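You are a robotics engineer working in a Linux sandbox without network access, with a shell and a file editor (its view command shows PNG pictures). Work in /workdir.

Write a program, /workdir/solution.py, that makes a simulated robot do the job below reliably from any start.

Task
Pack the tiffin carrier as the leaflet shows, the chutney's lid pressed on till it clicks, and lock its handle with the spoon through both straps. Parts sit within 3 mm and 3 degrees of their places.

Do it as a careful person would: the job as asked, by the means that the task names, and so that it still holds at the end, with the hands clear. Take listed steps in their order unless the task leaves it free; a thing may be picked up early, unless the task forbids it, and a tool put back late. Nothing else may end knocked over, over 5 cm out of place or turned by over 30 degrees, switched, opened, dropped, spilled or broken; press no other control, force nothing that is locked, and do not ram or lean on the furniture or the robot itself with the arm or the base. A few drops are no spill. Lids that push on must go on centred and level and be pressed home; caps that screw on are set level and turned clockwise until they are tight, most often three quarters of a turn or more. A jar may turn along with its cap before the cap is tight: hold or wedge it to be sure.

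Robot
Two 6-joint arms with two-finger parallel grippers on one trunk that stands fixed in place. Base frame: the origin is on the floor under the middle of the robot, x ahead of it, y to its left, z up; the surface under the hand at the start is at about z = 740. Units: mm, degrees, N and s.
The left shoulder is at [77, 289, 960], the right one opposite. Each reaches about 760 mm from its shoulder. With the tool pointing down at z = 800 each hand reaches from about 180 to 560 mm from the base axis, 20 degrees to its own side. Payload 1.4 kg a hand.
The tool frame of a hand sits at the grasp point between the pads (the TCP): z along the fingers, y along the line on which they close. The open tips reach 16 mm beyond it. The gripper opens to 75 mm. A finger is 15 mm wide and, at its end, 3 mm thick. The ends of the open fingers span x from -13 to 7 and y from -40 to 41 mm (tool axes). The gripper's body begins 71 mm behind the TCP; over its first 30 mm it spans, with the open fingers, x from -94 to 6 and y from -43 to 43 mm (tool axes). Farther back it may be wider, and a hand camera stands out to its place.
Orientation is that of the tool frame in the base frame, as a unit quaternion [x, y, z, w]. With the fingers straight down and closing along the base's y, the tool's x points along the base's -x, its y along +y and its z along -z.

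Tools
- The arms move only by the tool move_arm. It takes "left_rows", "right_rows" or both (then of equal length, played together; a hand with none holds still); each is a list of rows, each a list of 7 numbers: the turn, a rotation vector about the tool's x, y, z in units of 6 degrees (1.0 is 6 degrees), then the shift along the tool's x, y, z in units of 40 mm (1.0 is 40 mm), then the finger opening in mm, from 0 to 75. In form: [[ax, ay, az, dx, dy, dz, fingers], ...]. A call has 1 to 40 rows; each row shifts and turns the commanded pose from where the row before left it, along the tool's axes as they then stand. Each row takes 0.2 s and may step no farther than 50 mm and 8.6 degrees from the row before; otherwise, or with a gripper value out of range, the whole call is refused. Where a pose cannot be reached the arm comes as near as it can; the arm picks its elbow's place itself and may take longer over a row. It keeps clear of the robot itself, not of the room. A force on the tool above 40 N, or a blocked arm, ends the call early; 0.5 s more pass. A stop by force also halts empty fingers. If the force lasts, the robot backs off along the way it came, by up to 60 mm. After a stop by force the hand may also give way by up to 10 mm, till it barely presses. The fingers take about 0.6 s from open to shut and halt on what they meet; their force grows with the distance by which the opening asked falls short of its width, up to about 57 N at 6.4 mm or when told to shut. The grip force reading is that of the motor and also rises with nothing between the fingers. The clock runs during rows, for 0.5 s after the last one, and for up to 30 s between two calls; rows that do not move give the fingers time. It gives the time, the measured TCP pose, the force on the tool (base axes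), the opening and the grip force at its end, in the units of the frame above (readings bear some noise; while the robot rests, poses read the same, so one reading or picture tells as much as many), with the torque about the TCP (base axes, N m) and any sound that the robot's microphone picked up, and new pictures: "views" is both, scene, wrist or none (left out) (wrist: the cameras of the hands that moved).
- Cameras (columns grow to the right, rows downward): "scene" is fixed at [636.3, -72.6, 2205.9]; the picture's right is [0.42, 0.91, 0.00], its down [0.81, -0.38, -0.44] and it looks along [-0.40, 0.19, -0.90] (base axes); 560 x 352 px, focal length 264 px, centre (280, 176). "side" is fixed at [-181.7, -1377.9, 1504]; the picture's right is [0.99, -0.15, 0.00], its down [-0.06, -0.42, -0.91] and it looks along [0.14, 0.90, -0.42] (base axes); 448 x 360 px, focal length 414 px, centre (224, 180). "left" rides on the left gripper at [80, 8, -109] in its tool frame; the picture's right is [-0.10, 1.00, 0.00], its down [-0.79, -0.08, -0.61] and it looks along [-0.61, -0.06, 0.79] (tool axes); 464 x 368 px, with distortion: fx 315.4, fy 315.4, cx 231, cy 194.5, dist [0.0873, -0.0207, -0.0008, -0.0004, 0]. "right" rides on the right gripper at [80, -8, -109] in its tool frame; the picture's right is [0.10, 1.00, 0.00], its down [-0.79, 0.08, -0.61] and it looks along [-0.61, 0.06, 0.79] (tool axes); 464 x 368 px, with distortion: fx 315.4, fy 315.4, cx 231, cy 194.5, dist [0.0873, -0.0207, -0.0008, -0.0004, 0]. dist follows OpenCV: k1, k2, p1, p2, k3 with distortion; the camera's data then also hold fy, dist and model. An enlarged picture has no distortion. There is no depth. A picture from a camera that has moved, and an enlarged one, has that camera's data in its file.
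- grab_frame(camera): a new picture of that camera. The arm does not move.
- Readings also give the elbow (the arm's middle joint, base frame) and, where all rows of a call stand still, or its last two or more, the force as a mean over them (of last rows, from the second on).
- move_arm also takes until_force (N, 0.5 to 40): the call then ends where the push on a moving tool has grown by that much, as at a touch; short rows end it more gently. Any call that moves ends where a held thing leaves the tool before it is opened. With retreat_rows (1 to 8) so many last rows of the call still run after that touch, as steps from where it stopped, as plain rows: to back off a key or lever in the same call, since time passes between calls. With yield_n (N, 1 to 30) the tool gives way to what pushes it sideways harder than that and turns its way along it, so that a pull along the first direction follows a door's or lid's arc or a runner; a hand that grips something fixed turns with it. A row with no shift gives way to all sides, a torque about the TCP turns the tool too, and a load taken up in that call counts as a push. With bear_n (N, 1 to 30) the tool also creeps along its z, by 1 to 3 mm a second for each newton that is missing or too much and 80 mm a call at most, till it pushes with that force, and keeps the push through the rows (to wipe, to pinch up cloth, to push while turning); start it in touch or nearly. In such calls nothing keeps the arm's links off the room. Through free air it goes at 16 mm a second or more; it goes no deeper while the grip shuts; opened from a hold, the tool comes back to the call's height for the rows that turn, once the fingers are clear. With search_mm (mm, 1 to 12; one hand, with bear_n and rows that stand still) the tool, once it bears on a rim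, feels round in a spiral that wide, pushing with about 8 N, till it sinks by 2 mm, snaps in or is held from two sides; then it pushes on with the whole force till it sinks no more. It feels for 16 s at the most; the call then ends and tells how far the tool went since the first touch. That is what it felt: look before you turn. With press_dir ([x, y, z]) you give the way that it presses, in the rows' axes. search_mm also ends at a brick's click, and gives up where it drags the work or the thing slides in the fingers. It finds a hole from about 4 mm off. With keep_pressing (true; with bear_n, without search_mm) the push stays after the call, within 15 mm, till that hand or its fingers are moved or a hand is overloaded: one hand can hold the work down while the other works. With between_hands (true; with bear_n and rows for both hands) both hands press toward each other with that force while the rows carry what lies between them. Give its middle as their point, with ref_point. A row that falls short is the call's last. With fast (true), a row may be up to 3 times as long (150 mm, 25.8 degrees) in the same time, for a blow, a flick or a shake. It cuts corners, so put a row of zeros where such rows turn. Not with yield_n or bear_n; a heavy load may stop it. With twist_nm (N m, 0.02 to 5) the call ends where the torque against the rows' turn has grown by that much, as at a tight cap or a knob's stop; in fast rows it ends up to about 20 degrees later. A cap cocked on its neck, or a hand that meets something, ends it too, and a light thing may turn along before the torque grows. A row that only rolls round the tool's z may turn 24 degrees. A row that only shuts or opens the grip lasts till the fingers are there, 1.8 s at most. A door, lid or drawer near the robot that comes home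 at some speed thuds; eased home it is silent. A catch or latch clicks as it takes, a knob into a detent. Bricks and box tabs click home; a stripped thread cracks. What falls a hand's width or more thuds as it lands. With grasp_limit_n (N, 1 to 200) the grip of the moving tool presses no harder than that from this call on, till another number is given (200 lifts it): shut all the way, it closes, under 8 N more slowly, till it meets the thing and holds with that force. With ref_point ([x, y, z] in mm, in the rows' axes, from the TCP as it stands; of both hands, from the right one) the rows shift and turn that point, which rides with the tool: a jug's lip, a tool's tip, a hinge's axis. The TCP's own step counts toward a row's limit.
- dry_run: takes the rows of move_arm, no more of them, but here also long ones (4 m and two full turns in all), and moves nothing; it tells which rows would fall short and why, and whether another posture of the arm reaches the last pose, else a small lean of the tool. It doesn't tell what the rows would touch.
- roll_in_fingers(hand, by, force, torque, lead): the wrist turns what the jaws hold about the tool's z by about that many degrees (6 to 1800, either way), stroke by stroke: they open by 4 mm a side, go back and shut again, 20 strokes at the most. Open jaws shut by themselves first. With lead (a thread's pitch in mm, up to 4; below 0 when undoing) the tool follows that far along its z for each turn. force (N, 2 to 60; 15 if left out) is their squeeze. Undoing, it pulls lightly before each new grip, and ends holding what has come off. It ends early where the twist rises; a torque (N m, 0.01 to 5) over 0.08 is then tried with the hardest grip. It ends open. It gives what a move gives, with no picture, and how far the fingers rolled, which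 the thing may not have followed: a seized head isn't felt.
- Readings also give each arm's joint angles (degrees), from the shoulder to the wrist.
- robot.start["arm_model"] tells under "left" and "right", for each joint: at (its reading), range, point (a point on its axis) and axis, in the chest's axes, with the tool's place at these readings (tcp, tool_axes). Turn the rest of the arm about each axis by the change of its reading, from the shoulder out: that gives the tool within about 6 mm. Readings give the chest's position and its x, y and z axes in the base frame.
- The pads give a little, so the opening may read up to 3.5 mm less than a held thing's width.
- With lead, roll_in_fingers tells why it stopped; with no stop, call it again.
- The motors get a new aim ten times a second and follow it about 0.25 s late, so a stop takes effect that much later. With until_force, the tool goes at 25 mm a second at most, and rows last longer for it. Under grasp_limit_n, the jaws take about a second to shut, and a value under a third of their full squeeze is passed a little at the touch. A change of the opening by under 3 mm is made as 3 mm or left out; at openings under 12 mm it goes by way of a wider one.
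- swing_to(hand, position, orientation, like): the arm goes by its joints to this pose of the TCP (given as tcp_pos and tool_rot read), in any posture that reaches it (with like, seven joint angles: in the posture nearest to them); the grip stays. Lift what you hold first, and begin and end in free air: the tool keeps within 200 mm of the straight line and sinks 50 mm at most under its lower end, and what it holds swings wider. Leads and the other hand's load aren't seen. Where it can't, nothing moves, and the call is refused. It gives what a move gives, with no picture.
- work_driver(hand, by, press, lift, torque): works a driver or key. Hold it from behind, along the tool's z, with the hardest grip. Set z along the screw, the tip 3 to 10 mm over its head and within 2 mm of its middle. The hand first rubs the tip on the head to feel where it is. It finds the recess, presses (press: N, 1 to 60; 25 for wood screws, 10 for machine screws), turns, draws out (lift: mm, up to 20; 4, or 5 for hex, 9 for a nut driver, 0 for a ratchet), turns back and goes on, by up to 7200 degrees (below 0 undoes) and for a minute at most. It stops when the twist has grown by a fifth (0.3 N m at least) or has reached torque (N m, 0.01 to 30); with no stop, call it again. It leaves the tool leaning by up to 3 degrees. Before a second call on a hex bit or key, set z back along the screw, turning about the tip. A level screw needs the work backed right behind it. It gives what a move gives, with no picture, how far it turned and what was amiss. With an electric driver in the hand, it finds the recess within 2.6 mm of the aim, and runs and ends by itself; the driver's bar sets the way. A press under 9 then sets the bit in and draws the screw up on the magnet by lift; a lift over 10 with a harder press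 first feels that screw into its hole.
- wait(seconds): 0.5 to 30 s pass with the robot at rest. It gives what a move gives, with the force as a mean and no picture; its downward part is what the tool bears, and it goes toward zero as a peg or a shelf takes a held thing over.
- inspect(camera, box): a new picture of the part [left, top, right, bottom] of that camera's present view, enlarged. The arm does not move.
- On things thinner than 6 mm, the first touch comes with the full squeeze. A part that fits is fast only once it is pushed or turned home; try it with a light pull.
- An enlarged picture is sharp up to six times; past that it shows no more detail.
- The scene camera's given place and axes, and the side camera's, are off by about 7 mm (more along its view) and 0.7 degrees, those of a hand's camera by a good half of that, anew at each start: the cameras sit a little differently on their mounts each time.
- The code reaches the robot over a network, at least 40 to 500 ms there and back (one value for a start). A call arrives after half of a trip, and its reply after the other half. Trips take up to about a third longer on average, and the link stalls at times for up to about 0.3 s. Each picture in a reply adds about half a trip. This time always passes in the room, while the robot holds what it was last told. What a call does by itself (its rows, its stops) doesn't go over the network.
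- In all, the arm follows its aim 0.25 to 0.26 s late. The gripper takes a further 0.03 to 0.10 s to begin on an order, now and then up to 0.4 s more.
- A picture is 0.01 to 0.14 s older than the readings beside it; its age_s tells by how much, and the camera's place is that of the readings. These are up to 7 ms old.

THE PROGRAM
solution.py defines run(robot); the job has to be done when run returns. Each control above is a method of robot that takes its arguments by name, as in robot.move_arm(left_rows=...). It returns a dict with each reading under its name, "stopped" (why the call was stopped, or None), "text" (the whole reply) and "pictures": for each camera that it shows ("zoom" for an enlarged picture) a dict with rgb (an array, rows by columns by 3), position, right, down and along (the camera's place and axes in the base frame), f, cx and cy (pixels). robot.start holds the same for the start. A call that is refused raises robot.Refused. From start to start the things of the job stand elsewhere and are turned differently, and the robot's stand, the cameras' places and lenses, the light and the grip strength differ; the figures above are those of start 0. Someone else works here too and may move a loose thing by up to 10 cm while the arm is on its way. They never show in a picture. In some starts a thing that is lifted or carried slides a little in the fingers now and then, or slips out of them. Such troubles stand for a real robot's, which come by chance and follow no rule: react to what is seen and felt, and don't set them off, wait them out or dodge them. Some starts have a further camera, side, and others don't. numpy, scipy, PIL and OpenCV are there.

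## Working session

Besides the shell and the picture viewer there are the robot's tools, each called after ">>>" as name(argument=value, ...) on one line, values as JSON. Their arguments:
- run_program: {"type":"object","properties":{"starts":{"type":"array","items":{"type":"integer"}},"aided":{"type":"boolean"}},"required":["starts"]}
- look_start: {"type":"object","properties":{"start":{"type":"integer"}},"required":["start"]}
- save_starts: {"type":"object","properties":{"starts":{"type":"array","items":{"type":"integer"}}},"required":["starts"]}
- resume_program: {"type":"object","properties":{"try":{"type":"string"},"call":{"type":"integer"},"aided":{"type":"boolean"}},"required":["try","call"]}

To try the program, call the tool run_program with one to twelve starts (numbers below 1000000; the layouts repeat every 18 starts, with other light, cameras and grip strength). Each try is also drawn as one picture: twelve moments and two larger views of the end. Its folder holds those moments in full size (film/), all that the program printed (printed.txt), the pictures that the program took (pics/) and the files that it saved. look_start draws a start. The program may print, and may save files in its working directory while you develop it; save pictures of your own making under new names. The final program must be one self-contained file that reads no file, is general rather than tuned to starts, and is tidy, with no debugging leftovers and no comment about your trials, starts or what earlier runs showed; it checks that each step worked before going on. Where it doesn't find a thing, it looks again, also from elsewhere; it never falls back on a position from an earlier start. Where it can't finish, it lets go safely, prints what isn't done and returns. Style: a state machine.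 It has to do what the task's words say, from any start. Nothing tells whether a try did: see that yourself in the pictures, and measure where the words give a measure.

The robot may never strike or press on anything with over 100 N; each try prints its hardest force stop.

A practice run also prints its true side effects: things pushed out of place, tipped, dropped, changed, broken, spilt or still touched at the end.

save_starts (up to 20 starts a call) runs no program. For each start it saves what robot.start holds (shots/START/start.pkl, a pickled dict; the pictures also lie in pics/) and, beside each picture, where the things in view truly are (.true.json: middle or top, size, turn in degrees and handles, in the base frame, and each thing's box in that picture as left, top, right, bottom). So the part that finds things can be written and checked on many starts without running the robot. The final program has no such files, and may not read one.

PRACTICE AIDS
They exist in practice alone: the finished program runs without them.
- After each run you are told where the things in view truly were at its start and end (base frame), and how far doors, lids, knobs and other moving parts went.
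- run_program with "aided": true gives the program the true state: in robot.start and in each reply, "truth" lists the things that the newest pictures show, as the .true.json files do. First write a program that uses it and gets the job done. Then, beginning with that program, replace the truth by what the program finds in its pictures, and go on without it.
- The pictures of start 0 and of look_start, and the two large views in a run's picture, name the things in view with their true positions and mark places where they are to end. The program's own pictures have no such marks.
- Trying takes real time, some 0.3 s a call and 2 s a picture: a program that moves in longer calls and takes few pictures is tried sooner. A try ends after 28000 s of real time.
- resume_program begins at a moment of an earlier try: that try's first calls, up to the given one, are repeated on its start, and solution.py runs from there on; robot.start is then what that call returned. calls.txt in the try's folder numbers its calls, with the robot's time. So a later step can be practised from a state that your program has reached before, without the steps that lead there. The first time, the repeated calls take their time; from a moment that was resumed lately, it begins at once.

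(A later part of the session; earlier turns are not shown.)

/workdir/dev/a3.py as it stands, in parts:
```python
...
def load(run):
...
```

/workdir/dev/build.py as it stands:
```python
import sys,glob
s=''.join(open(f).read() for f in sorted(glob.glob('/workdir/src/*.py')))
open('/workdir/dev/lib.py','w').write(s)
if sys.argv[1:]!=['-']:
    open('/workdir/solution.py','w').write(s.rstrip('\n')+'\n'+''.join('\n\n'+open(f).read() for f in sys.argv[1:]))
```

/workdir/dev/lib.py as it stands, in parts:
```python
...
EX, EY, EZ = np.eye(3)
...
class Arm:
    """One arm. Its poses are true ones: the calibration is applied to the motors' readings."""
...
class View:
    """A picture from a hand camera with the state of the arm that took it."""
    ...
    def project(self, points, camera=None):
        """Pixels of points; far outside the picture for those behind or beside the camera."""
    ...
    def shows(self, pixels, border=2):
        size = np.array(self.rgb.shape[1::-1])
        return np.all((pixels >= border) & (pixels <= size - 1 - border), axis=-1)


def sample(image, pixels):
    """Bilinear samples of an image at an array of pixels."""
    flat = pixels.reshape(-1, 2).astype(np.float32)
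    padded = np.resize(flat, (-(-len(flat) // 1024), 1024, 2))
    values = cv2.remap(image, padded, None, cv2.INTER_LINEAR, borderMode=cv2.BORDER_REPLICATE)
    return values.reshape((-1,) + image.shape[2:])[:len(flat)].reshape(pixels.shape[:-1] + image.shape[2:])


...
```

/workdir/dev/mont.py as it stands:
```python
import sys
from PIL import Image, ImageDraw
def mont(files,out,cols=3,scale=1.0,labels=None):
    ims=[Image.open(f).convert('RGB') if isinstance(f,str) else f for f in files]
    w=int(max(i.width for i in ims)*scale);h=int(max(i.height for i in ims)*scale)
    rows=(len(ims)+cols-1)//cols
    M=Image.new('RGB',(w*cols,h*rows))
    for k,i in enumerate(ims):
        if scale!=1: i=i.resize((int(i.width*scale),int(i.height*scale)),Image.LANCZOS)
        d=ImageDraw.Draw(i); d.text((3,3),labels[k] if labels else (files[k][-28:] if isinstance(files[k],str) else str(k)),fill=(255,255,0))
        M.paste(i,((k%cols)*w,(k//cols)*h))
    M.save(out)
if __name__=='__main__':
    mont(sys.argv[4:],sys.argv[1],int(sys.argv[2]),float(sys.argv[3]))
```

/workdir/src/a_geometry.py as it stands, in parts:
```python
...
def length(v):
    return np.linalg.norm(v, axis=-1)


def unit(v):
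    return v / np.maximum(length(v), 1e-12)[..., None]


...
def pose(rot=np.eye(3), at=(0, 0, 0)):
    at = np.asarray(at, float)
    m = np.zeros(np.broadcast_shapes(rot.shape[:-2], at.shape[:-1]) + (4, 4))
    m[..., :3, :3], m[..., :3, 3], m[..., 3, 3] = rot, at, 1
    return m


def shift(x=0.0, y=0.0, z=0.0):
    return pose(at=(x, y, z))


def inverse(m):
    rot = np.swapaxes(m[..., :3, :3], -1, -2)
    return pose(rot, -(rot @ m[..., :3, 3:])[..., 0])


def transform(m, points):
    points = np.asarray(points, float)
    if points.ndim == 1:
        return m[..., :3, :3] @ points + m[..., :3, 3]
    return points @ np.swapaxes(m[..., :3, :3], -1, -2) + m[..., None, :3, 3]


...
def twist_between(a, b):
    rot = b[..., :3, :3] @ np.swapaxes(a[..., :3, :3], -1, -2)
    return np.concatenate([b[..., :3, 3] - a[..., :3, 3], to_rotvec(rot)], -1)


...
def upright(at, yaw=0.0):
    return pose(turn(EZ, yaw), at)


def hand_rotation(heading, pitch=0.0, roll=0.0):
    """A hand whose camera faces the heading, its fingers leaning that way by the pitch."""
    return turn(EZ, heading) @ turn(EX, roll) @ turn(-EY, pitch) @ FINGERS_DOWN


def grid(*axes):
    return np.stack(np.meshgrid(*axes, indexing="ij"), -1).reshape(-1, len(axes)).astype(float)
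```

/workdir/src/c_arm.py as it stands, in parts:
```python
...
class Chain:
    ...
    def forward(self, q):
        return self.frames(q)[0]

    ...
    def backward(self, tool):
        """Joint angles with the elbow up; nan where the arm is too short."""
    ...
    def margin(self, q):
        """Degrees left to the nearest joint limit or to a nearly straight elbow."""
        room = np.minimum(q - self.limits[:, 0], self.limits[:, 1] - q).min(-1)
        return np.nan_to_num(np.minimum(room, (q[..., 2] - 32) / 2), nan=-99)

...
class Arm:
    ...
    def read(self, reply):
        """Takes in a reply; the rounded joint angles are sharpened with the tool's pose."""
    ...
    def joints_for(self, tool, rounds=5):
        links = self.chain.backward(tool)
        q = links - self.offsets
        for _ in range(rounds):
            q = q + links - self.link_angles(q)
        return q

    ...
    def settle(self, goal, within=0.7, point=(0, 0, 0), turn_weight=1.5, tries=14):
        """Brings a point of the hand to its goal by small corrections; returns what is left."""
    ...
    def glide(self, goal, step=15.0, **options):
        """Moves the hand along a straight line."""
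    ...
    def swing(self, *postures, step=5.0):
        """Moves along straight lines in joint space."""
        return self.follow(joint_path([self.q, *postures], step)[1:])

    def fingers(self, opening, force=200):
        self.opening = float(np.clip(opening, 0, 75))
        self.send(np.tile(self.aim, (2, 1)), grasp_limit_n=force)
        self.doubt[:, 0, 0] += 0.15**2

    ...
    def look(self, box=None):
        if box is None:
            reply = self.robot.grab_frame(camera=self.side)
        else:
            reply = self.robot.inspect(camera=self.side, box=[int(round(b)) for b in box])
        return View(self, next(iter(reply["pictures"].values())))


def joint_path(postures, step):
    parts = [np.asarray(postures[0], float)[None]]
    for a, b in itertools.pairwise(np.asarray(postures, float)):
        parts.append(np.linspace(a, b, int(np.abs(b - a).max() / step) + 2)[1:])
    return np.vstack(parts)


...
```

```bash
cd /workdir && cat > dev/util.py <<'E'
import pickle, os
PARK=np.array([-25,-10,90,60,90,0.])
LOG=[]
def calibrated(robot,s):
    arms=[Arm(robot,h) for h in('left','right')]
    for a,c in zip(arms,pickle.load(open(f'/workdir/dev/cal{s}.pkl','rb'))): a.offsets,a.base_error,a.flex,a.mount=c
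    return arms
def keep(v,tag,**kw):
    LOG.append(dict({k:x for k,x in v.__dict__.items() if k!='arm'},side=v.arm.side,tag=tag,**kw));return v
def save(): pickle.dump(LOG,open('log.pkl','wb'))
def zoom(a,p,r,tag,**kw):
    cam=a.pose@a.mount;l=transform(inverse(cam),np.array(p,float));f=l[:2]/l[2];r2=f@f
    u=315.4*f*(1+.0873*r2-.0207*r2*r2)+[231,194.5];h=max(31,315.4*r/l[2])*np.array([1.26,1])
    return keep(a.look(np.r_[np.maximum(u-h,0),np.minimum(u+h,[464,368])]),tag,**kw)
def viewq(a,target,eye,zmin=950,n=30000,seed=0):
    rng=np.random.default_rng(seed);target=np.array(target,float)
    E=eye+rng.normal(size=(n,3))*rng.uniform(0,80,(n,1));d=unit(target-E)
    l=unit(np.c_[rng.uniform(-.4,.4,n),rng.uniform(-.42,-.25,n),np.ones(n)])
    def basis(z,x): x=unit(x-z*(x*z).sum(-1,keepdims=True));return np.stack([x,np.cross(z,x),z],-1)
    T=pose(basis(d,rng.normal(size=(n,3)))@basis(l,EX).swapaxes(1,2),E)@inverse(a.mount)
    q=a.chain.backward(T);ok=(a.chain.margin(q)>8)&(transform(T,[[0,0,16],[-94,0,-71],[100,0,-109],[-44,0,-200]])[:,:,2].min(1)>zmin)
    i=np.argmin(np.where(ok,length(E-eye)+.2*np.nan_to_num(np.abs(q-a.q).max(1)),1e9));return a.joints_for(T[i])
def safe_swing(a,q,zmin=940):
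    for via in ([],[np.r_[(q[0]+a.q[0])/2,-10,80,50,90,(q[5]+a.q[5])/2]]):
        z=a.chain.forward(joint_path([a.q,*via,q],4))[:,2,3]
        if z.min()>=min(zmin,z[0],z[-1])-1: break
    a.swing(*via,q);a.robot.wait(seconds=.5)
E
cat > dev/e4.py <<'E'
def run(robot):
    L,R=arms=calibrated(robot,0)
    for a in arms:
        a.swing(np.array([0,-10,80,40,90,0.]))
        for w in (55,35,15,0,75):
            a.fingers(w);a.read(robot.wait(seconds=.5))
            keep(a.look(),'own');zoom(a,transform(a.pose,[0,0,5]),40,'ownz')
            if w in(0,75):
                for sg in (1,-1) if w else (0,): zoom(a,transform(a.pose,[0,sg*w/2,8]),14,'ownzz')
    safe_swing(R,viewq(R,[350,130,1040],np.array([350,-200,1030.])))
    for w in (75,0):
        L.fingers(w)
        for hd in (-120,-90,-60,-30,0,30,60,80)[::1 if w else -1]:
            L.swing(L.joints_for(pose(hand_rotation(float(hd)),[350,130,980])@shift(44,0,0)))
            robot.wait(seconds=.5)
            keep(R.look(),'hand',other=L.pose,w=L.width);zoom(R,transform(L.pose,[-20,0,-35]),70,'handz',other=L.pose,w=L.width)
    L.fingers(75);R.swing(PARK)
    goal=pose(hand_rotation(-20.,15.),[400,100,960]);L.swing(L.joints_for(goal));rng=np.random.default_rng(0);res=[]
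    for i in range(14):
        g=shift(*rng.normal(size=3)*[15,15,5])@goal;L.glide(g);e0=length(twist_between(L.pose,g)[:3]);t=L.reply['time'];e=L.settle(g);res.append((e0,e,L.reply['time']-t))
    print(np.round(res,1).T)
    save()
E
python3 dev/build.py dev/util.py dev/e4.py
```

```text
(no output)
```

>>> run_program(starts=[0], aided=true)

```text
start 0: the program ran to its end; ended at 209 s after 194 calls; force stops 0; side effects: none; picture: runs/008_start0/film.png
truly, at the start (base frame, mm): carrier frame middle [400.0, 45.0, 824.0], turned -77.0 degrees; tiffin tin middle [242.0, 222.0, 763.0], turned 77.0 degrees; tiffin tin middle [258.0, 403.0, 763.0], turned 105.0 degrees; tiffin tin middle [424.0, 420.0, 763.0], turned 96.0 degrees; shallow tiffin lid middle [396.0, 254.0, 748.0], turned 90.0 degrees; fried paddu dumpling middle [223.0, -103.0, 757.0], turned -90.0 degrees; fried paddu dumpling middle [301.0, -208.0, 757.0], turned -8.0 degrees; fried paddu dumpling middle [393.0, -349.0, 753.0], turned -135.0 degrees; fried paddu dumpling middle [550.0, -273.0, 753.0], turned 15.0 degrees; small idli middle [297.0, -79.0, 754.0], turned 14.0 degrees; small idli middle [204.0, -273.0, 754.0], turned 3.0 degrees; small idli middle [391.0, -93.0, 754.0], turned -115.0 degrees; boondi laddu middle [376.0, -195.0, 759.0], turned 169.0 degrees; boondi laddu middle [503.0, -190.0, 755.0], turned 53.0 degrees; chutney cup middle [225.0, 79.0, 754.0], turned 62.0 degrees; carrier handle middle [558.0, 207.0, 763.0], turned 84.0 degrees
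truly, at the end (base frame, mm): carrier frame middle [400.0, 45.0, 824.0], turned -77.0 degrees; tiffin tin middle [242.0, 222.0, 763.0], turned 77.0 degrees; tiffin tin middle [258.0, 403.0, 763.0], turned 105.0 degrees; tiffin tin middle [424.0, 420.0, 763.0], turned 96.0 degrees; shallow tiffin lid middle [396.0, 254.0, 748.0], turned 90.0 degrees; fried paddu dumpling middle [223.0, -103.0, 757.0], turned -90.0 degrees; fried paddu dumpling middle [301.0, -208.0, 757.0], turned -8.0 degrees; fried paddu dumpling middle [393.0, -349.0, 753.0], turned -135.0 degrees; fried paddu dumpling middle [550.0, -273.0, 753.0], turned 15.0 degrees; small idli middle [297.0, -79.0, 754.0], turned 14.0 degrees; small idli middle [204.0, -273.0, 754.0], turned 3.0 degrees; small idli middle [391.0, -93.0, 754.0], turned -115.0 degrees; boondi laddu middle [376.0, -195.0, 759.0], turned 169.0 degrees; boondi laddu middle [503.0, -190.0, 755.0], turned 53.0 degrees; chutney cup middle [225.0, 79.0, 754.0], turned 62.0 degrees; carrier handle middle [558.0, 207.0, 763.0], turned 84.0 degrees
[[ 1.1  2.   0.8  4.9  3.   2.6  0.8  1.5  0.2  0.5  1.5  1.4  2.4  1.5]
 [ 0.6  1.   0.4  0.7  0.8  0.7  0.6  0.3  0.2  0.5  0.9  0.7  0.7  0.4]
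 [ 1.2 15.8  1.3  8.4  4.9  8.5  4.8  1.2  0.   0.   7.3  2.4  2.5 15.7]]
```

```bash
cd /workdir && cat > dev/dv.py <<'E'
import sys,pickle,glob,os,time; sys.path.insert(0,'/workdir/dev')
import lib; from lib import *
from mont import mont
from PIL import Image
np.set_printoptions(suppress=True,linewidth=170,precision=2)
class Rb: pass
def arms_of(s=0,cal=None):
    r=Rb(); r.start=pickle.load(open(f'/workdir/shots/{s}/start.pkl','rb'))
    arms=[Arm(r,h) for h in('left','right')]
    if cal:
        for a,c in zip(arms,pickle.load(open(cal,'rb'))): a.offsets,a.base_error,a.flex,a.mount=c
    return arms
def load(run,cal=None):
    d=glob.glob(f'/workdir/runs/{run}*')[0];s=int(d.split('start')[1])
    cal=cal or next((f for f in(d+'/cal.pkl',f'/workdir/dev/cal{s}.pkl') if os.path.exists(f)),None)
    arms=arms_of(s%18,cal);V=[]
    for e in pickle.load(open(d+'/log.pkl','rb')):
        v=View.__new__(View);v.__dict__.update(e);v.arm=arms[v.side=='right'];V.append(v)
    return arms,V
def show(ims,cols=4,scale=1,out='/workdir/dev/m1.png',labels=None,gamma=1):
    ims=[getattr(i,'rgb',i) for i in ims]
    mont([Image.fromarray(np.uint8(255*(np.clip(i,0,255)/255)**gamma)) for i in ims],out,cols,scale,labels or [str(i) for i in range(len(ims))])
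def draw(v,pts,k=2,col=(255,0,0),im=None,line=False):
    im=cv2.resize(v.rgb,None,fx=k,fy=k,interpolation=cv2.INTER_CUBIC) if im is None else im
    u=np.round(((v.project(np.asarray(pts,float))+.5)*k-.5)*16).astype(np.int32)
    if line: cv2.polylines(im,[u],False,col,1,cv2.LINE_AA,4)
    else:
        for p in u: cv2.circle(im,tuple(map(int,p)),10,col,-1,cv2.LINE_AA,4)
    return im
E
python3 - <<'E'
import sys; sys.path.insert(0,'dev')
from dv import *
arms,V=load('008')
print([(v.tag,v.rgb.shape,round(v.focal)) for v in V[:14]])
show([v for v in V if v.tag.startswith('own') and v.side=='left'][2:],4,.75,gamma=.6)
show([v for v in V if v.tag=='hand'],4,.9,'dev/m2.png',gamma=.7)
E
```

```text
[('own', (368, 464, 3), 315), ('ownz', (374, 464, 3), 638), ('own', (368, 464, 3), 315), ('ownz', (374, 464, 3), 638), ('own', (368, 464, 3), 315), ('ownz', (374, 464, 3), 638), ('own', (368, 464, 3), 315), ('ownz', (374, 464, 3), 638), ('ownzz', (374, 464, 3), 1833), ('own', (368, 464, 3), 315), ('ownz', (374, 464, 3), 638), ('ownzz', (374, 464, 3), 1844), ('ownzz', (374, 464, 3), 1876), ('own', (368, 464, 3), 315)]
```

View /workdir/dev/m1.png

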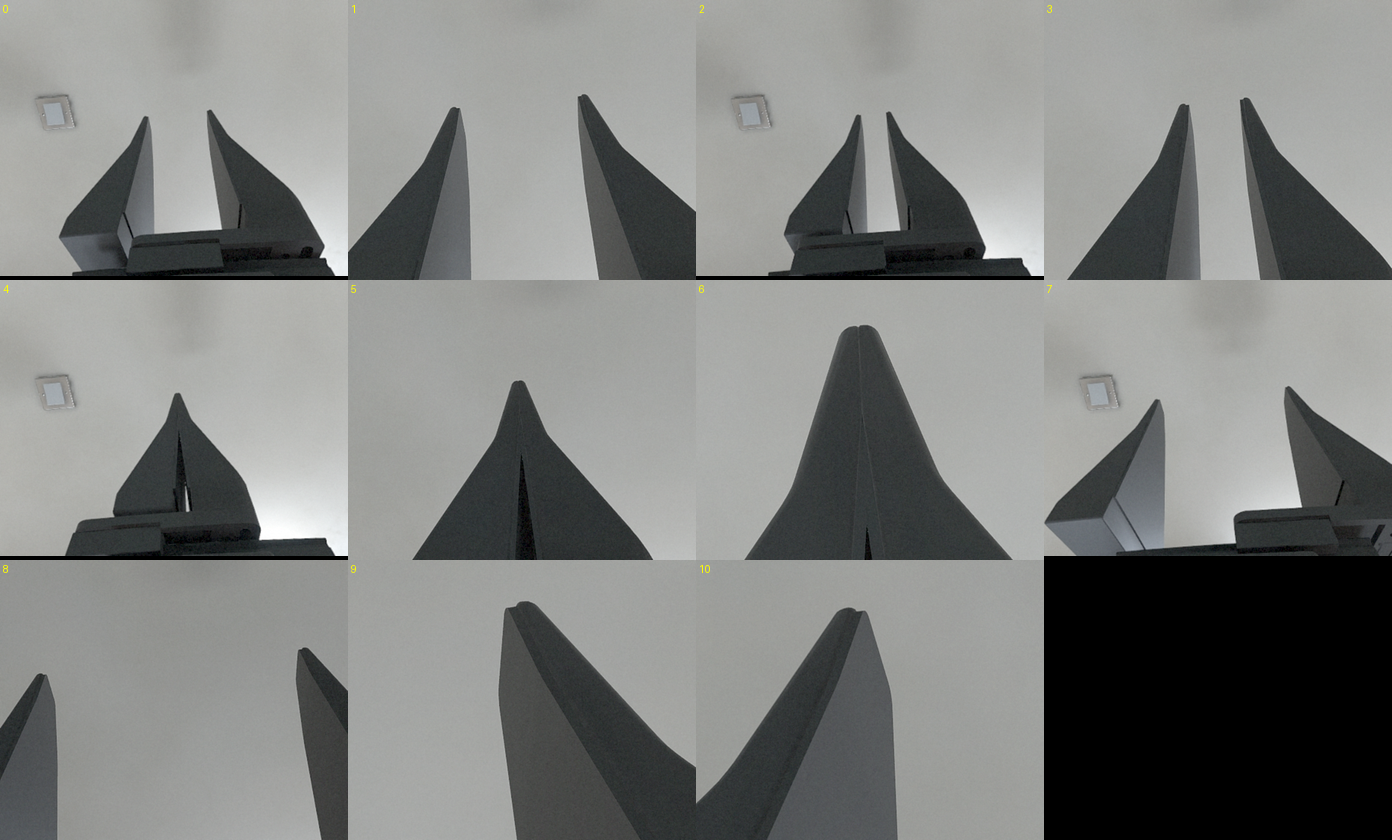

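View /workdir/dev/m2.png

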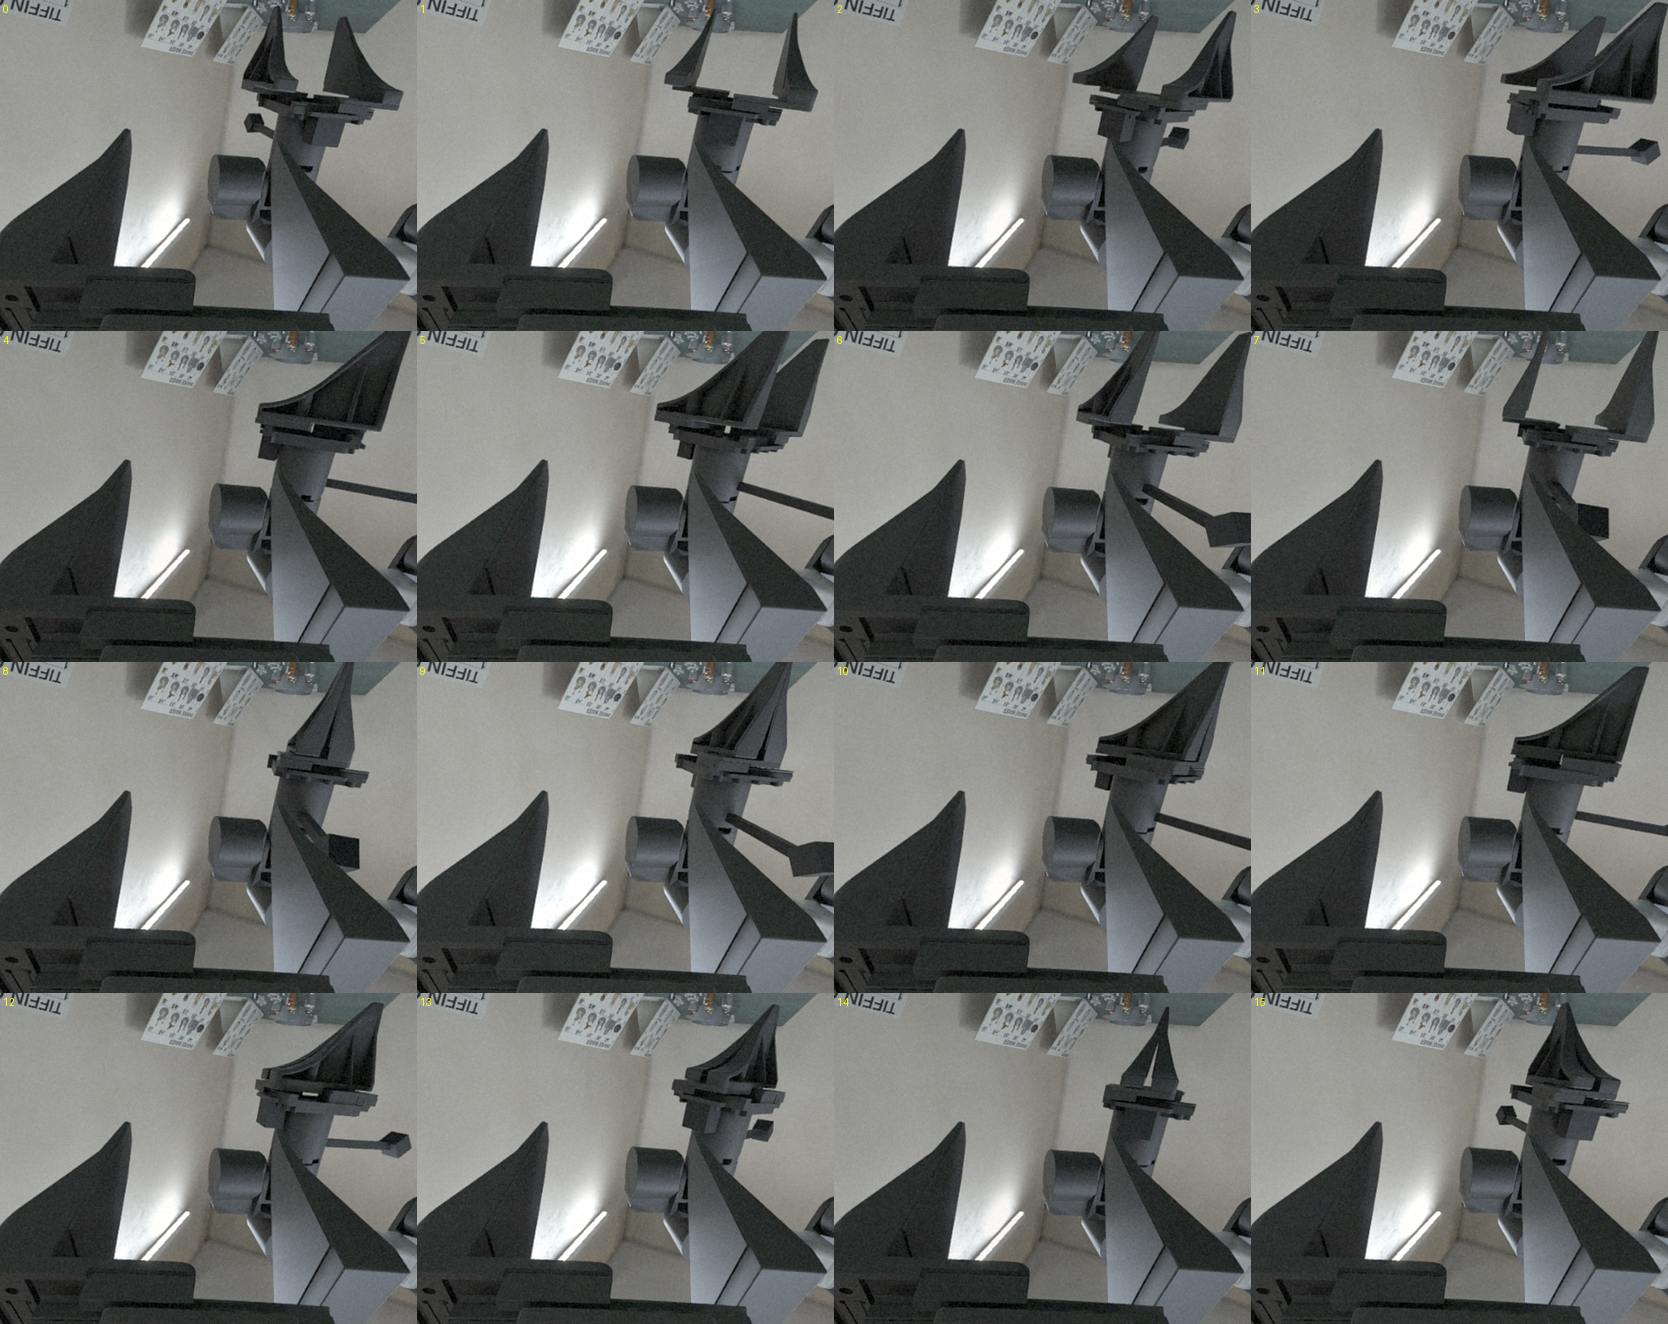

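```bash
cd /workdir && export OMP_NUM_THREADS=1 && cat >> dev/dv.py <<'E'
def rect(v,T,xr,yr,res=.2,step=10,gamma=.6):
    """warp onto plane z=0 of pose T, x to the right, y up; with grid ticks"""
    xs=np.arange(xr[0],xr[1],res);ys=np.arange(yr[1],yr[0],-res);X,Y=np.meshgrid(xs,ys)
    u=v.project(transform(T,np.c_[X.ravel(),Y.ravel(),0*X.ravel()])).reshape(*X.shape,2).astype(np.float32)
    im=cv2.remap(v.rgb,u,None,cv2.INTER_CUBIC);im=np.uint8(255*(im/255)**gamma);o=im.copy()
    for x in range(int(np.ceil(xr[0]/step))*step,int(xr[1]),step):
        c=int(round((x-xr[0])/res));cv2.line(o,(c,0),(c,9999),(255,0,0),1);cv2.putText(im,str(x),(c+1,im.shape[0]-3),0,.35,(255,255,0));cv2.putText(o,str(x),(c+1,im.shape[0]-3),0,.35,(255,255,0))
    for y in range(int(np.ceil(yr[0]/step))*step,int(yr[1]),step):
        c=int(round((yr[1]-y)/res));cv2.line(o,(0,c),(9999,c),(255,0,0),1);cv2.putText(im,str(y),(0,c-1),0,.35,(255,255,0));cv2.putText(o,str(y),(0,c-1),0,.35,(255,255,0))
    return cv2.addWeighted(im,.75,o,.25,0)
def plane(x,y,at=(0,0,0)): return pose(np.array([x,y,np.cross(x,y)]).T,at)
E
python3 - <<'E'
import sys; sys.path.insert(0,'dev')
from dv import *
arms,V=load('008')
H=[v for v in V if v.tag=='hand'];Z=[v for v in V if v.tag=='handz']
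ims=[rect(Z[11],Z[11].other@plane(EX,-EZ),(-100,20),(-25,95)),rect(Z[14],Z[14].other@plane(EY,-EZ,(-5,0,0)),(-60,60),(-25,95)),rect(H[4],H[4].other@plane(EX,-EZ),(-150,120),(-25,245),.45,20)]
show(ims,3)
xs=np.arange(-100,15,.5);ys=np.arange(-6,40,.5)
for z in (16,15,14,12,8,4,0,-4,-8,-12,-16,-20,-25,-30,-40,-50,-60,-68):
    g=grid(xs,ys,[z]);ok=np.ones(len(g),bool)
    for v in V:
        if v.tag in('hand','handz'): T,w=v.other,v.w
        elif v.side=='left' and v.tag!='ownzz': T,w=v.hand,v.width
        else: continue
        if not hasattr(v,'m'):
            f=cv2.GaussianBlur(v.rgb.astype(np.float32),(0,0),.8);bg=np.percentile(f[...,0],70)
            v.m=cv2.dilate(((f[...,0]<.62*bg)|(f[...,2]>f[...,0]*1.04)).astype(np.uint8),np.ones((3,3),np.uint8) if v.focal>400 else np.ones((1,1),np.uint8)).astype(np.float32)
        for sg in(1,-1):
            u=v.project(transform(T,(g+[0,w/2,0])*[1,sg,1]));ok&=~v.shows(u)|(sample(v.m,u)>.3)
    p=g[ok]
    if len(p): print(z,'x',p[:,0].min(),p[:,0].max(),' '.join('%d:[%.1f %.1f]'%(x,p[p[:,0]==x,1].min(),p[p[:,0]==x,1].max()) for x in(4,2,0,-4,-8,-12,-20,-30,-45,-60,-80) if (p[:,0]==x).any()))
E
```

```text
16 x -100.0 5.0 4:[1.0 2.0] 2:[0.5 2.5] 0:[1.0 2.0] -4:[0.5 2.0] -30:[6.0 8.5] -80:[17.5 36.5]
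15 x -100.0 6.0 4:[0.5 2.0] 2:[0.5 2.5] 0:[0.5 3.0] -4:[0.5 4.5] -8:[4.0 4.5] -30:[5.5 8.0] -80:[17.5 33.0]
14 x -100.0 6.5 4:[0.5 1.5] 2:[0.5 2.5] 0:[0.5 3.5] -4:[0.5 4.5] -8:[2.5 4.5] -30:[5.0 7.0] -80:[20.0 31.0]
12 x -100.0 6.5 4:[0.0 2.5] 2:[0.5 3.0] 0:[0.0 3.5] -4:[0.0 5.0] -8:[0.5 5.5] -80:[22.5 29.0]
8 x -100.0 6.5 4:[0.0 3.5] 2:[0.0 3.5] 0:[0.0 4.5] -4:[0.0 5.5] -8:[0.5 4.5] -12:[0.5 4.0]
4 x -86.0 6.5 4:[0.0 4.0] 2:[0.0 4.5] 0:[0.0 5.0] -4:[0.0 6.0] -8:[0.0 7.0] -12:[0.5 6.0] -80:[22.5 23.0]
0 x -26.5 6.5 4:[0.5 4.5] 2:[0.5 5.5] 0:[0.0 5.5] -4:[0.0 7.5] -8:[0.0 8.0] -12:[0.0 7.5] -20:[1.0 6.0]
-4 x -25.0 6.5 4:[0.5 5.5] 2:[0.0 6.0] 0:[0.5 6.0] -4:[0.0 6.5] -8:[0.0 6.0] -12:[0.0 6.0] -20:[0.5 5.5]
-8 x -28.0 7.0 4:[0.5 6.0] 2:[0.5 7.0] 0:[0.0 7.0] -4:[0.0 7.0] -8:[0.0 7.0] -12:[0.5 6.5] -20:[0.5 6.5]
-12 x -31.0 6.5 4:[1.0 7.5] 2:[1.0 8.0] 0:[0.5 8.5] -4:[0.5 8.5] -8:[0.0 8.0] -12:[0.5 8.0] -20:[0.5 7.5] -30:[1.5 7.0]
-16 x -34.5 6.5 4:[1.5 8.5] 2:[1.5 9.0] 0:[1.0 9.5] -4:[0.5 10.5] -8:[1.0 10.0] -12:[1.0 9.5] -20:[0.5 9.0] -30:[1.5 9.0]
-20 x -39.0 7.0 4:[2.0 10.0] 2:[2.0 10.5] 0:[2.0 11.0] -4:[1.5 12.0] -8:[1.5 12.0] -12:[1.5 12.0] -20:[0.5 11.0] -30:[1.5 10.5]
-25 x -43.0 7.5 4:[2.5 12.0] 2:[2.5 13.0] 0:[2.0 13.5] -4:[2.0 14.5] -8:[1.5 14.0] -12:[1.0 14.0] -20:[1.0 14.0] -30:[1.5 13.0]
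-30 x -48.0 7.5 4:[3.0 14.0] 2:[2.5 15.0] 0:[2.5 15.5] -4:[2.0 16.0] -8:[2.0 16.5] -12:[1.5 16.5] -20:[1.0 16.0] -30:[1.5 15.0] -45:[2.5 14.5]
-40 x -62.0 8.0 4:[3.5 18.5] 2:[3.5 19.0] 0:[3.5 19.5] -4:[3.0 20.5] -8:[2.5 20.5] -12:[2.5 20.5] -20:[2.0 20.5] -30:[2.0 20.5] -45:[1.5 19.5] -60:[4.5 18.0]
-50 x -84.5 9.0 4:[3.5 22.5] 2:[3.5 23.0] 0:[3.5 23.5] -4:[3.0 24.5] -8:[3.0 24.5] -12:[2.5 24.5] -20:[2.0 24.5] -30:[2.0 24.5] -45:[2.0 25.0] -60:[2.0 24.0] -80:[3.5 22.0]
-60 x -95.5 9.0 4:[5.0 22.5] 2:[4.5 23.0] 0:[4.5 24.0] -4:[4.5 25.0] -8:[4.5 26.0] -12:[4.5 26.0] -20:[4.0 26.0] -30:[4.0 26.5] -45:[3.5 26.5] -60:[3.5 26.0] -80:[3.5 25.0]
-68 x -59.0 -19.5 -20:[-6.0 -5.5] -30:[-6.0 17.0]
```

View /workdir/dev/m1.png

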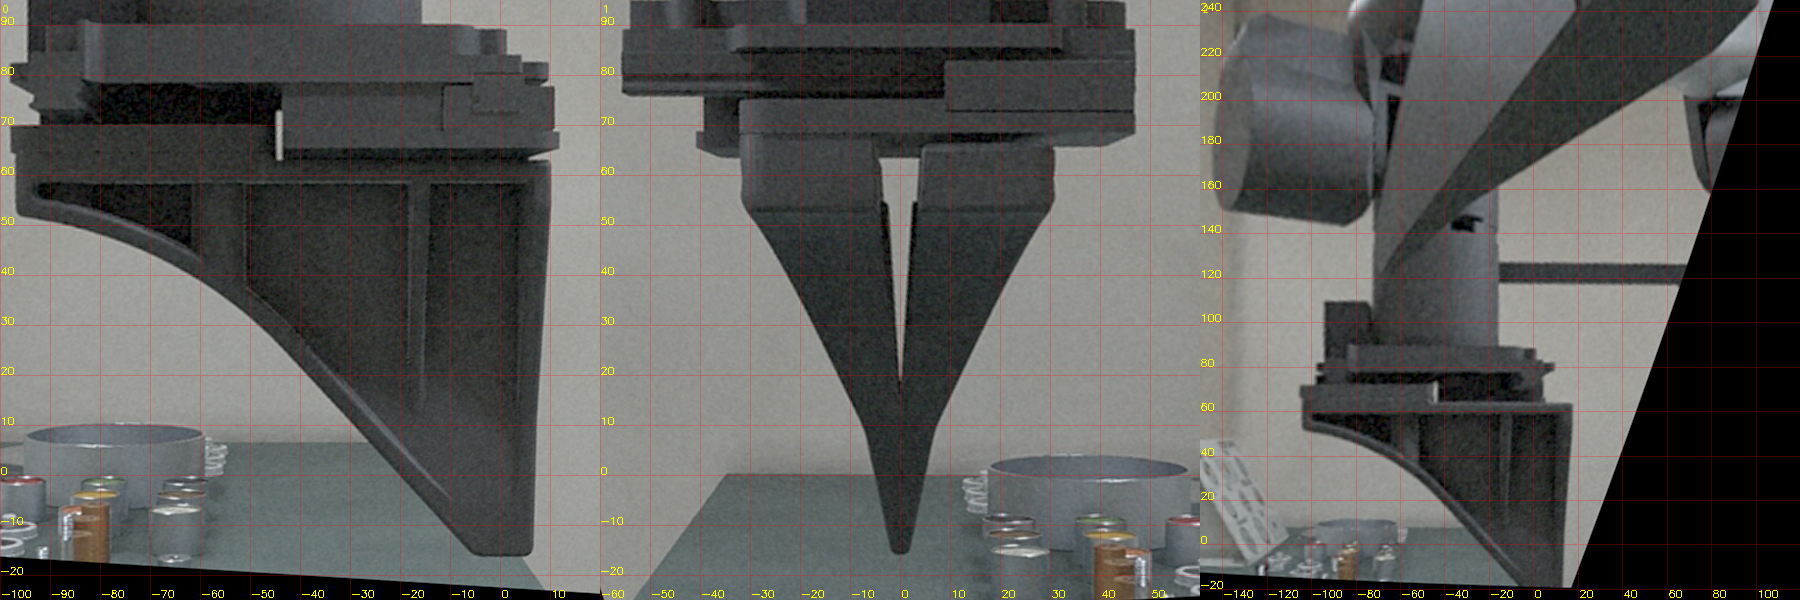

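```bash
cd /workdir
cat > dev/e5.py <<'E'
def run(robot):
    L,R=arms=calibrated(robot,0)
    F=upright([400,45,740],-77.)
    things=dict(frame=([400,45,745],75),s1=(transform(F,[63.5,0,152]),22),s2=(transform(F,[-63.5,0,152]),22),f1=(transform(F,[63.5,0,8]),22),f2=(transform(F,[0,-63.5,4]),18),f3=(transform(F,[0,63.5,4]),18),tin=([242,222,763],70),tin2=([424,420,763],70),lid=([396,254,748],65),cup=([225,79,754],32),handle=([558,207,763],70),
       paddu=([550,-273,753],25),idli=([391,-93,754],28),laddu=([503,-190,755],25),spoon=([560,-90,760],110),cap=([235,5,745],45))
    def at(a,target,eye,names,zmin=930):
        safe_swing(a,viewq(a,things[target][0],np.array(eye,float),zmin),930);keep(a.look(),'full')
        for n in names.split():
            try: zoom(a,*things[n],n)
            except robot.Refused: pass
    L.swing(PARK)
    at(R,'frame',[400,-100,1060],'frame s1 s2 f2 f3 idli')
    at(R,'s1',[430,-200,990],'s1 s2')
    at(R,'s1',[280,-120,1020],'s1 s2')
    at(R,'spoon',[500,-120,1050],'spoon paddu laddu')
    at(R,'spoon',[280,-130,1020],'spoon paddu laddu')
    at(R,'cup',[220,-40,1060],'cup cap tin')
    at(R,'cup',[330,-250,1020],'cup cap tin')
    R.swing(R.joints_for(pose(hand_rotation(20.,20.),[380,-560,950])))
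    at(R,'frame',[380,-560,830],'frame s1 f1 f2 f3 tin tin2 lid cup cap handle paddu idli laddu spoon',785)
    R.glide(shift(z=120)@R.pose,40)
    at(L,'handle',[480,200,1050],'handle')
    at(L,'handle',[280,220,1020],'handle lid')
    at(L,'lid',[380,280,1060],'lid tin tin2')
    at(L,'s2',[360,290,990],'s1 s2')
    at(L,'frame',[200,60,1060],'frame s1 s2 f1 f2 f3')
    save()
E
python3 dev/build.py dev/util.py dev/e5.py
```

```text
(no output)
```

>>> run_program(starts=[0], aided=true)

```text
start 0: the program crashed; ended at 48 s after 63 calls; force stops 0; side effects: none; picture: runs/009_start0/film.png
truly, at the start (base frame, mm): carrier frame middle [400.0, 45.0, 824.0], turned -77.0 degrees; tiffin tin middle [242.0, 222.0, 763.0], turned 77.0 degrees; tiffin tin middle [258.0, 403.0, 763.0], turned 105.0 degrees; tiffin tin middle [424.0, 420.0, 763.0], turned 96.0 degrees; shallow tiffin lid middle [396.0, 254.0, 748.0], turned 90.0 degrees; fried paddu dumpling middle [223.0, -103.0, 757.0], turned -90.0 degrees; fried paddu dumpling middle [301.0, -208.0, 757.0], turned -8.0 degrees; fried paddu dumpling middle [393.0, -349.0, 753.0], turned -135.0 degrees; fried paddu dumpling middle [550.0, -273.0, 753.0], turned 15.0 degrees; small idli middle [297.0, -79.0, 754.0], turned 14.0 degrees; small idli middle [204.0, -273.0, 754.0], turned 3.0 degrees; small idli middle [391.0, -93.0, 754.0], turned -115.0 degrees; boondi laddu middle [376.0, -195.0, 759.0], turned 169.0 degrees; boondi laddu middle [503.0, -190.0, 755.0], turned 53.0 degrees; chutney cup middle [225.0, 79.0, 754.0], turned 62.0 degrees; carrier handle middle [558.0, 207.0, 763.0], turned 84.0 degrees
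truly, at the end (base frame, mm): carrier frame middle [400.0, 45.0, 824.0], turned -77.0 degrees; tiffin tin middle [242.0, 222.0, 763.0], turned 77.0 degrees; tiffin tin middle [258.0, 403.0, 763.0], turned 105.0 degrees; tiffin tin middle [424.0, 420.0, 763.0], turned 96.0 degrees; shallow tiffin lid middle [396.0, 254.0, 748.0], turned 90.0 degrees; fried paddu dumpling middle [223.0, -103.0, 757.0], turned -90.0 degrees; fried paddu dumpling middle [301.0, -208.0, 757.0], turned -8.0 degrees; fried paddu dumpling middle [393.0, -349.0, 753.0], turned -135.0 degrees; fried paddu dumpling middle [550.0, -273.0, 753.0], turned 15.0 degrees; small idli middle [297.0, -79.0, 754.0], turned 14.0 degrees; small idli middle [204.0, -273.0, 754.0], turned 3.0 degrees; small idli middle [391.0, -93.0, 754.0], turned -115.0 degrees; boondi laddu middle [376.0, -195.0, 759.0], turned 169.0 degrees; boondi laddu middle [503.0, -190.0, 755.0], turned 53.0 degrees; chutney cup middle [225.0, 79.0, 754.0], turned 62.0 degrees; carrier handle middle [558.0, 207.0, 763.0], turned 84.0 degrees
Traceback (most recent call last):
  File "solution.py", line 629, in run
    R.glide(shift(z=120)@R.pose,40)
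    ~~~~~~~^^^^^^^^^^^^^^^^^^^^^^^^
  File "solution.py", line 336, in glide
    raise Setback("the %s arm cannot reach there" % self.side)
<run_path>.Setback: the right arm cannot reach there
```

```bash
cd /workdir && python3 - <<'E'
import sys; sys.path.insert(0,'dev')
from dv import *
arms,V=load('009')
I=[i for i,v in enumerate(V) if v.tag!='full']
show([V[i] for i in I],8,.5,labels=[f'{i} {V[i].tag}' for i in I],gamma=.8)
E
```

```text
Traceback (most recent call last):
  File "<stdin>", line 3, in <module>
  File "/workdir/dev/dv.py", line 17, in load
    for e in pickle.load(open(d+'/log.pkl','rb')):
                         ~~~~^^^^^^^^^^^^^^^^^^^
FileNotFoundError: [Errno 2] No such file or directory: '/workdir/runs/009_start0/log.pkl'
```

View /workdir/dev/m1.png

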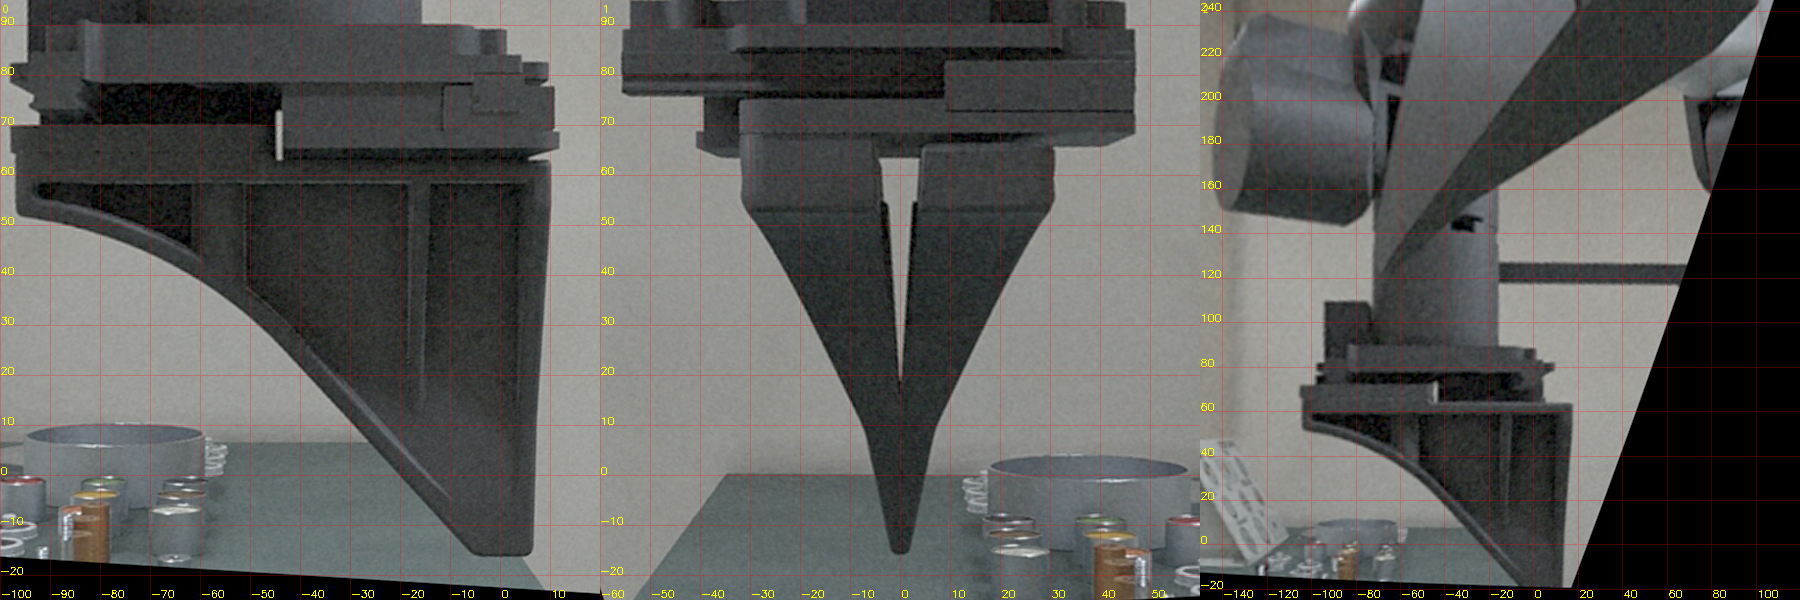

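```bash
cd /workdir && sed -i '/R.glide(shift/d' dev/e5.py && cat > dev/wrap.py <<'E'
_run=run
def run(robot):
    try: _run(robot)
    finally: save()
E
python3 dev/build.py dev/util.py dev/e5.py dev/wrap.py
```

```text
(no output)
```

>>> run_program(starts=[0], aided=true)

```text
start 0: the program ran to its end; ended at 75 s after 92 calls; force stops 0; side effects: none; picture: runs/010_start0/film.png
truly, at the start (base frame, mm): carrier frame middle [400.0, 45.0, 824.0], turned -77.0 degrees; tiffin tin middle [242.0, 222.0, 763.0], turned 77.0 degrees; tiffin tin middle [258.0, 403.0, 763.0], turned 105.0 degrees; tiffin tin middle [424.0, 420.0, 763.0], turned 96.0 degrees; shallow tiffin lid middle [396.0, 254.0, 748.0], turned 90.0 degrees; fried paddu dumpling middle [223.0, -103.0, 757.0], turned -90.0 degrees; fried paddu dumpling middle [301.0, -208.0, 757.0], turned -8.0 degrees; fried paddu dumpling middle [393.0, -349.0, 753.0], turned -135.0 degrees; fried paddu dumpling middle [550.0, -273.0, 753.0], turned 15.0 degrees; small idli middle [297.0, -79.0, 754.0], turned 14.0 degrees; small idli middle [204.0, -273.0, 754.0], turned 3.0 degrees; small idli middle [391.0, -93.0, 754.0], turned -115.0 degrees; boondi laddu middle [376.0, -195.0, 759.0], turned 169.0 degrees; boondi laddu middle [503.0, -190.0, 755.0], turned 53.0 degrees; chutney cup middle [225.0, 79.0, 754.0], turned 62.0 degrees; carrier handle middle [558.0, 207.0, 763.0], turned 84.0 degrees
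truly, at the end (base frame, mm): carrier frame middle [400.0, 45.0, 824.0], turned -77.0 degrees; tiffin tin middle [242.0, 222.0, 763.0], turned 77.0 degrees; tiffin tin middle [258.0, 403.0, 763.0], turned 105.0 degrees; tiffin tin middle [424.0, 420.0, 763.0], turned 96.0 degrees; shallow tiffin lid middle [396.0, 254.0, 748.0], turned 90.0 degrees; fried paddu dumpling middle [223.0, -103.0, 757.0], turned -90.0 degrees; fried paddu dumpling middle [301.0, -208.0, 757.0], turned -8.0 degrees; fried paddu dumpling middle [393.0, -349.0, 753.0], turned -135.0 degrees; fried paddu dumpling middle [550.0, -273.0, 753.0], turned 15.0 degrees; small idli middle [297.0, -79.0, 754.0], turned 14.0 degrees; small idli middle [204.0, -273.0, 754.0], turned 3.0 degrees; small idli middle [391.0, -93.0, 754.0], turned -115.0 degrees; boondi laddu middle [376.0, -195.0, 759.0], turned 169.0 degrees; boondi laddu middle [503.0, -190.0, 755.0], turned 53.0 degrees; chutney cup middle [225.0, 79.0, 754.0], turned 62.0 degrees; carrier handle middle [558.0, 207.0, 763.0], turned 84.0 degrees
```

```bash
cd /workdir && rm dev/m1.png; python3 - <<'E'
import sys; sys.path.insert(0,'dev')
from dv import *
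arms,V=load('010')
I=[i for i,v in enumerate(V) if v.tag!='full']
show([V[i] for i in I],8,.5,labels=[f'{i} {V[i].tag}' for i in I],gamma=.8)
E
```

```text
(no output)
```

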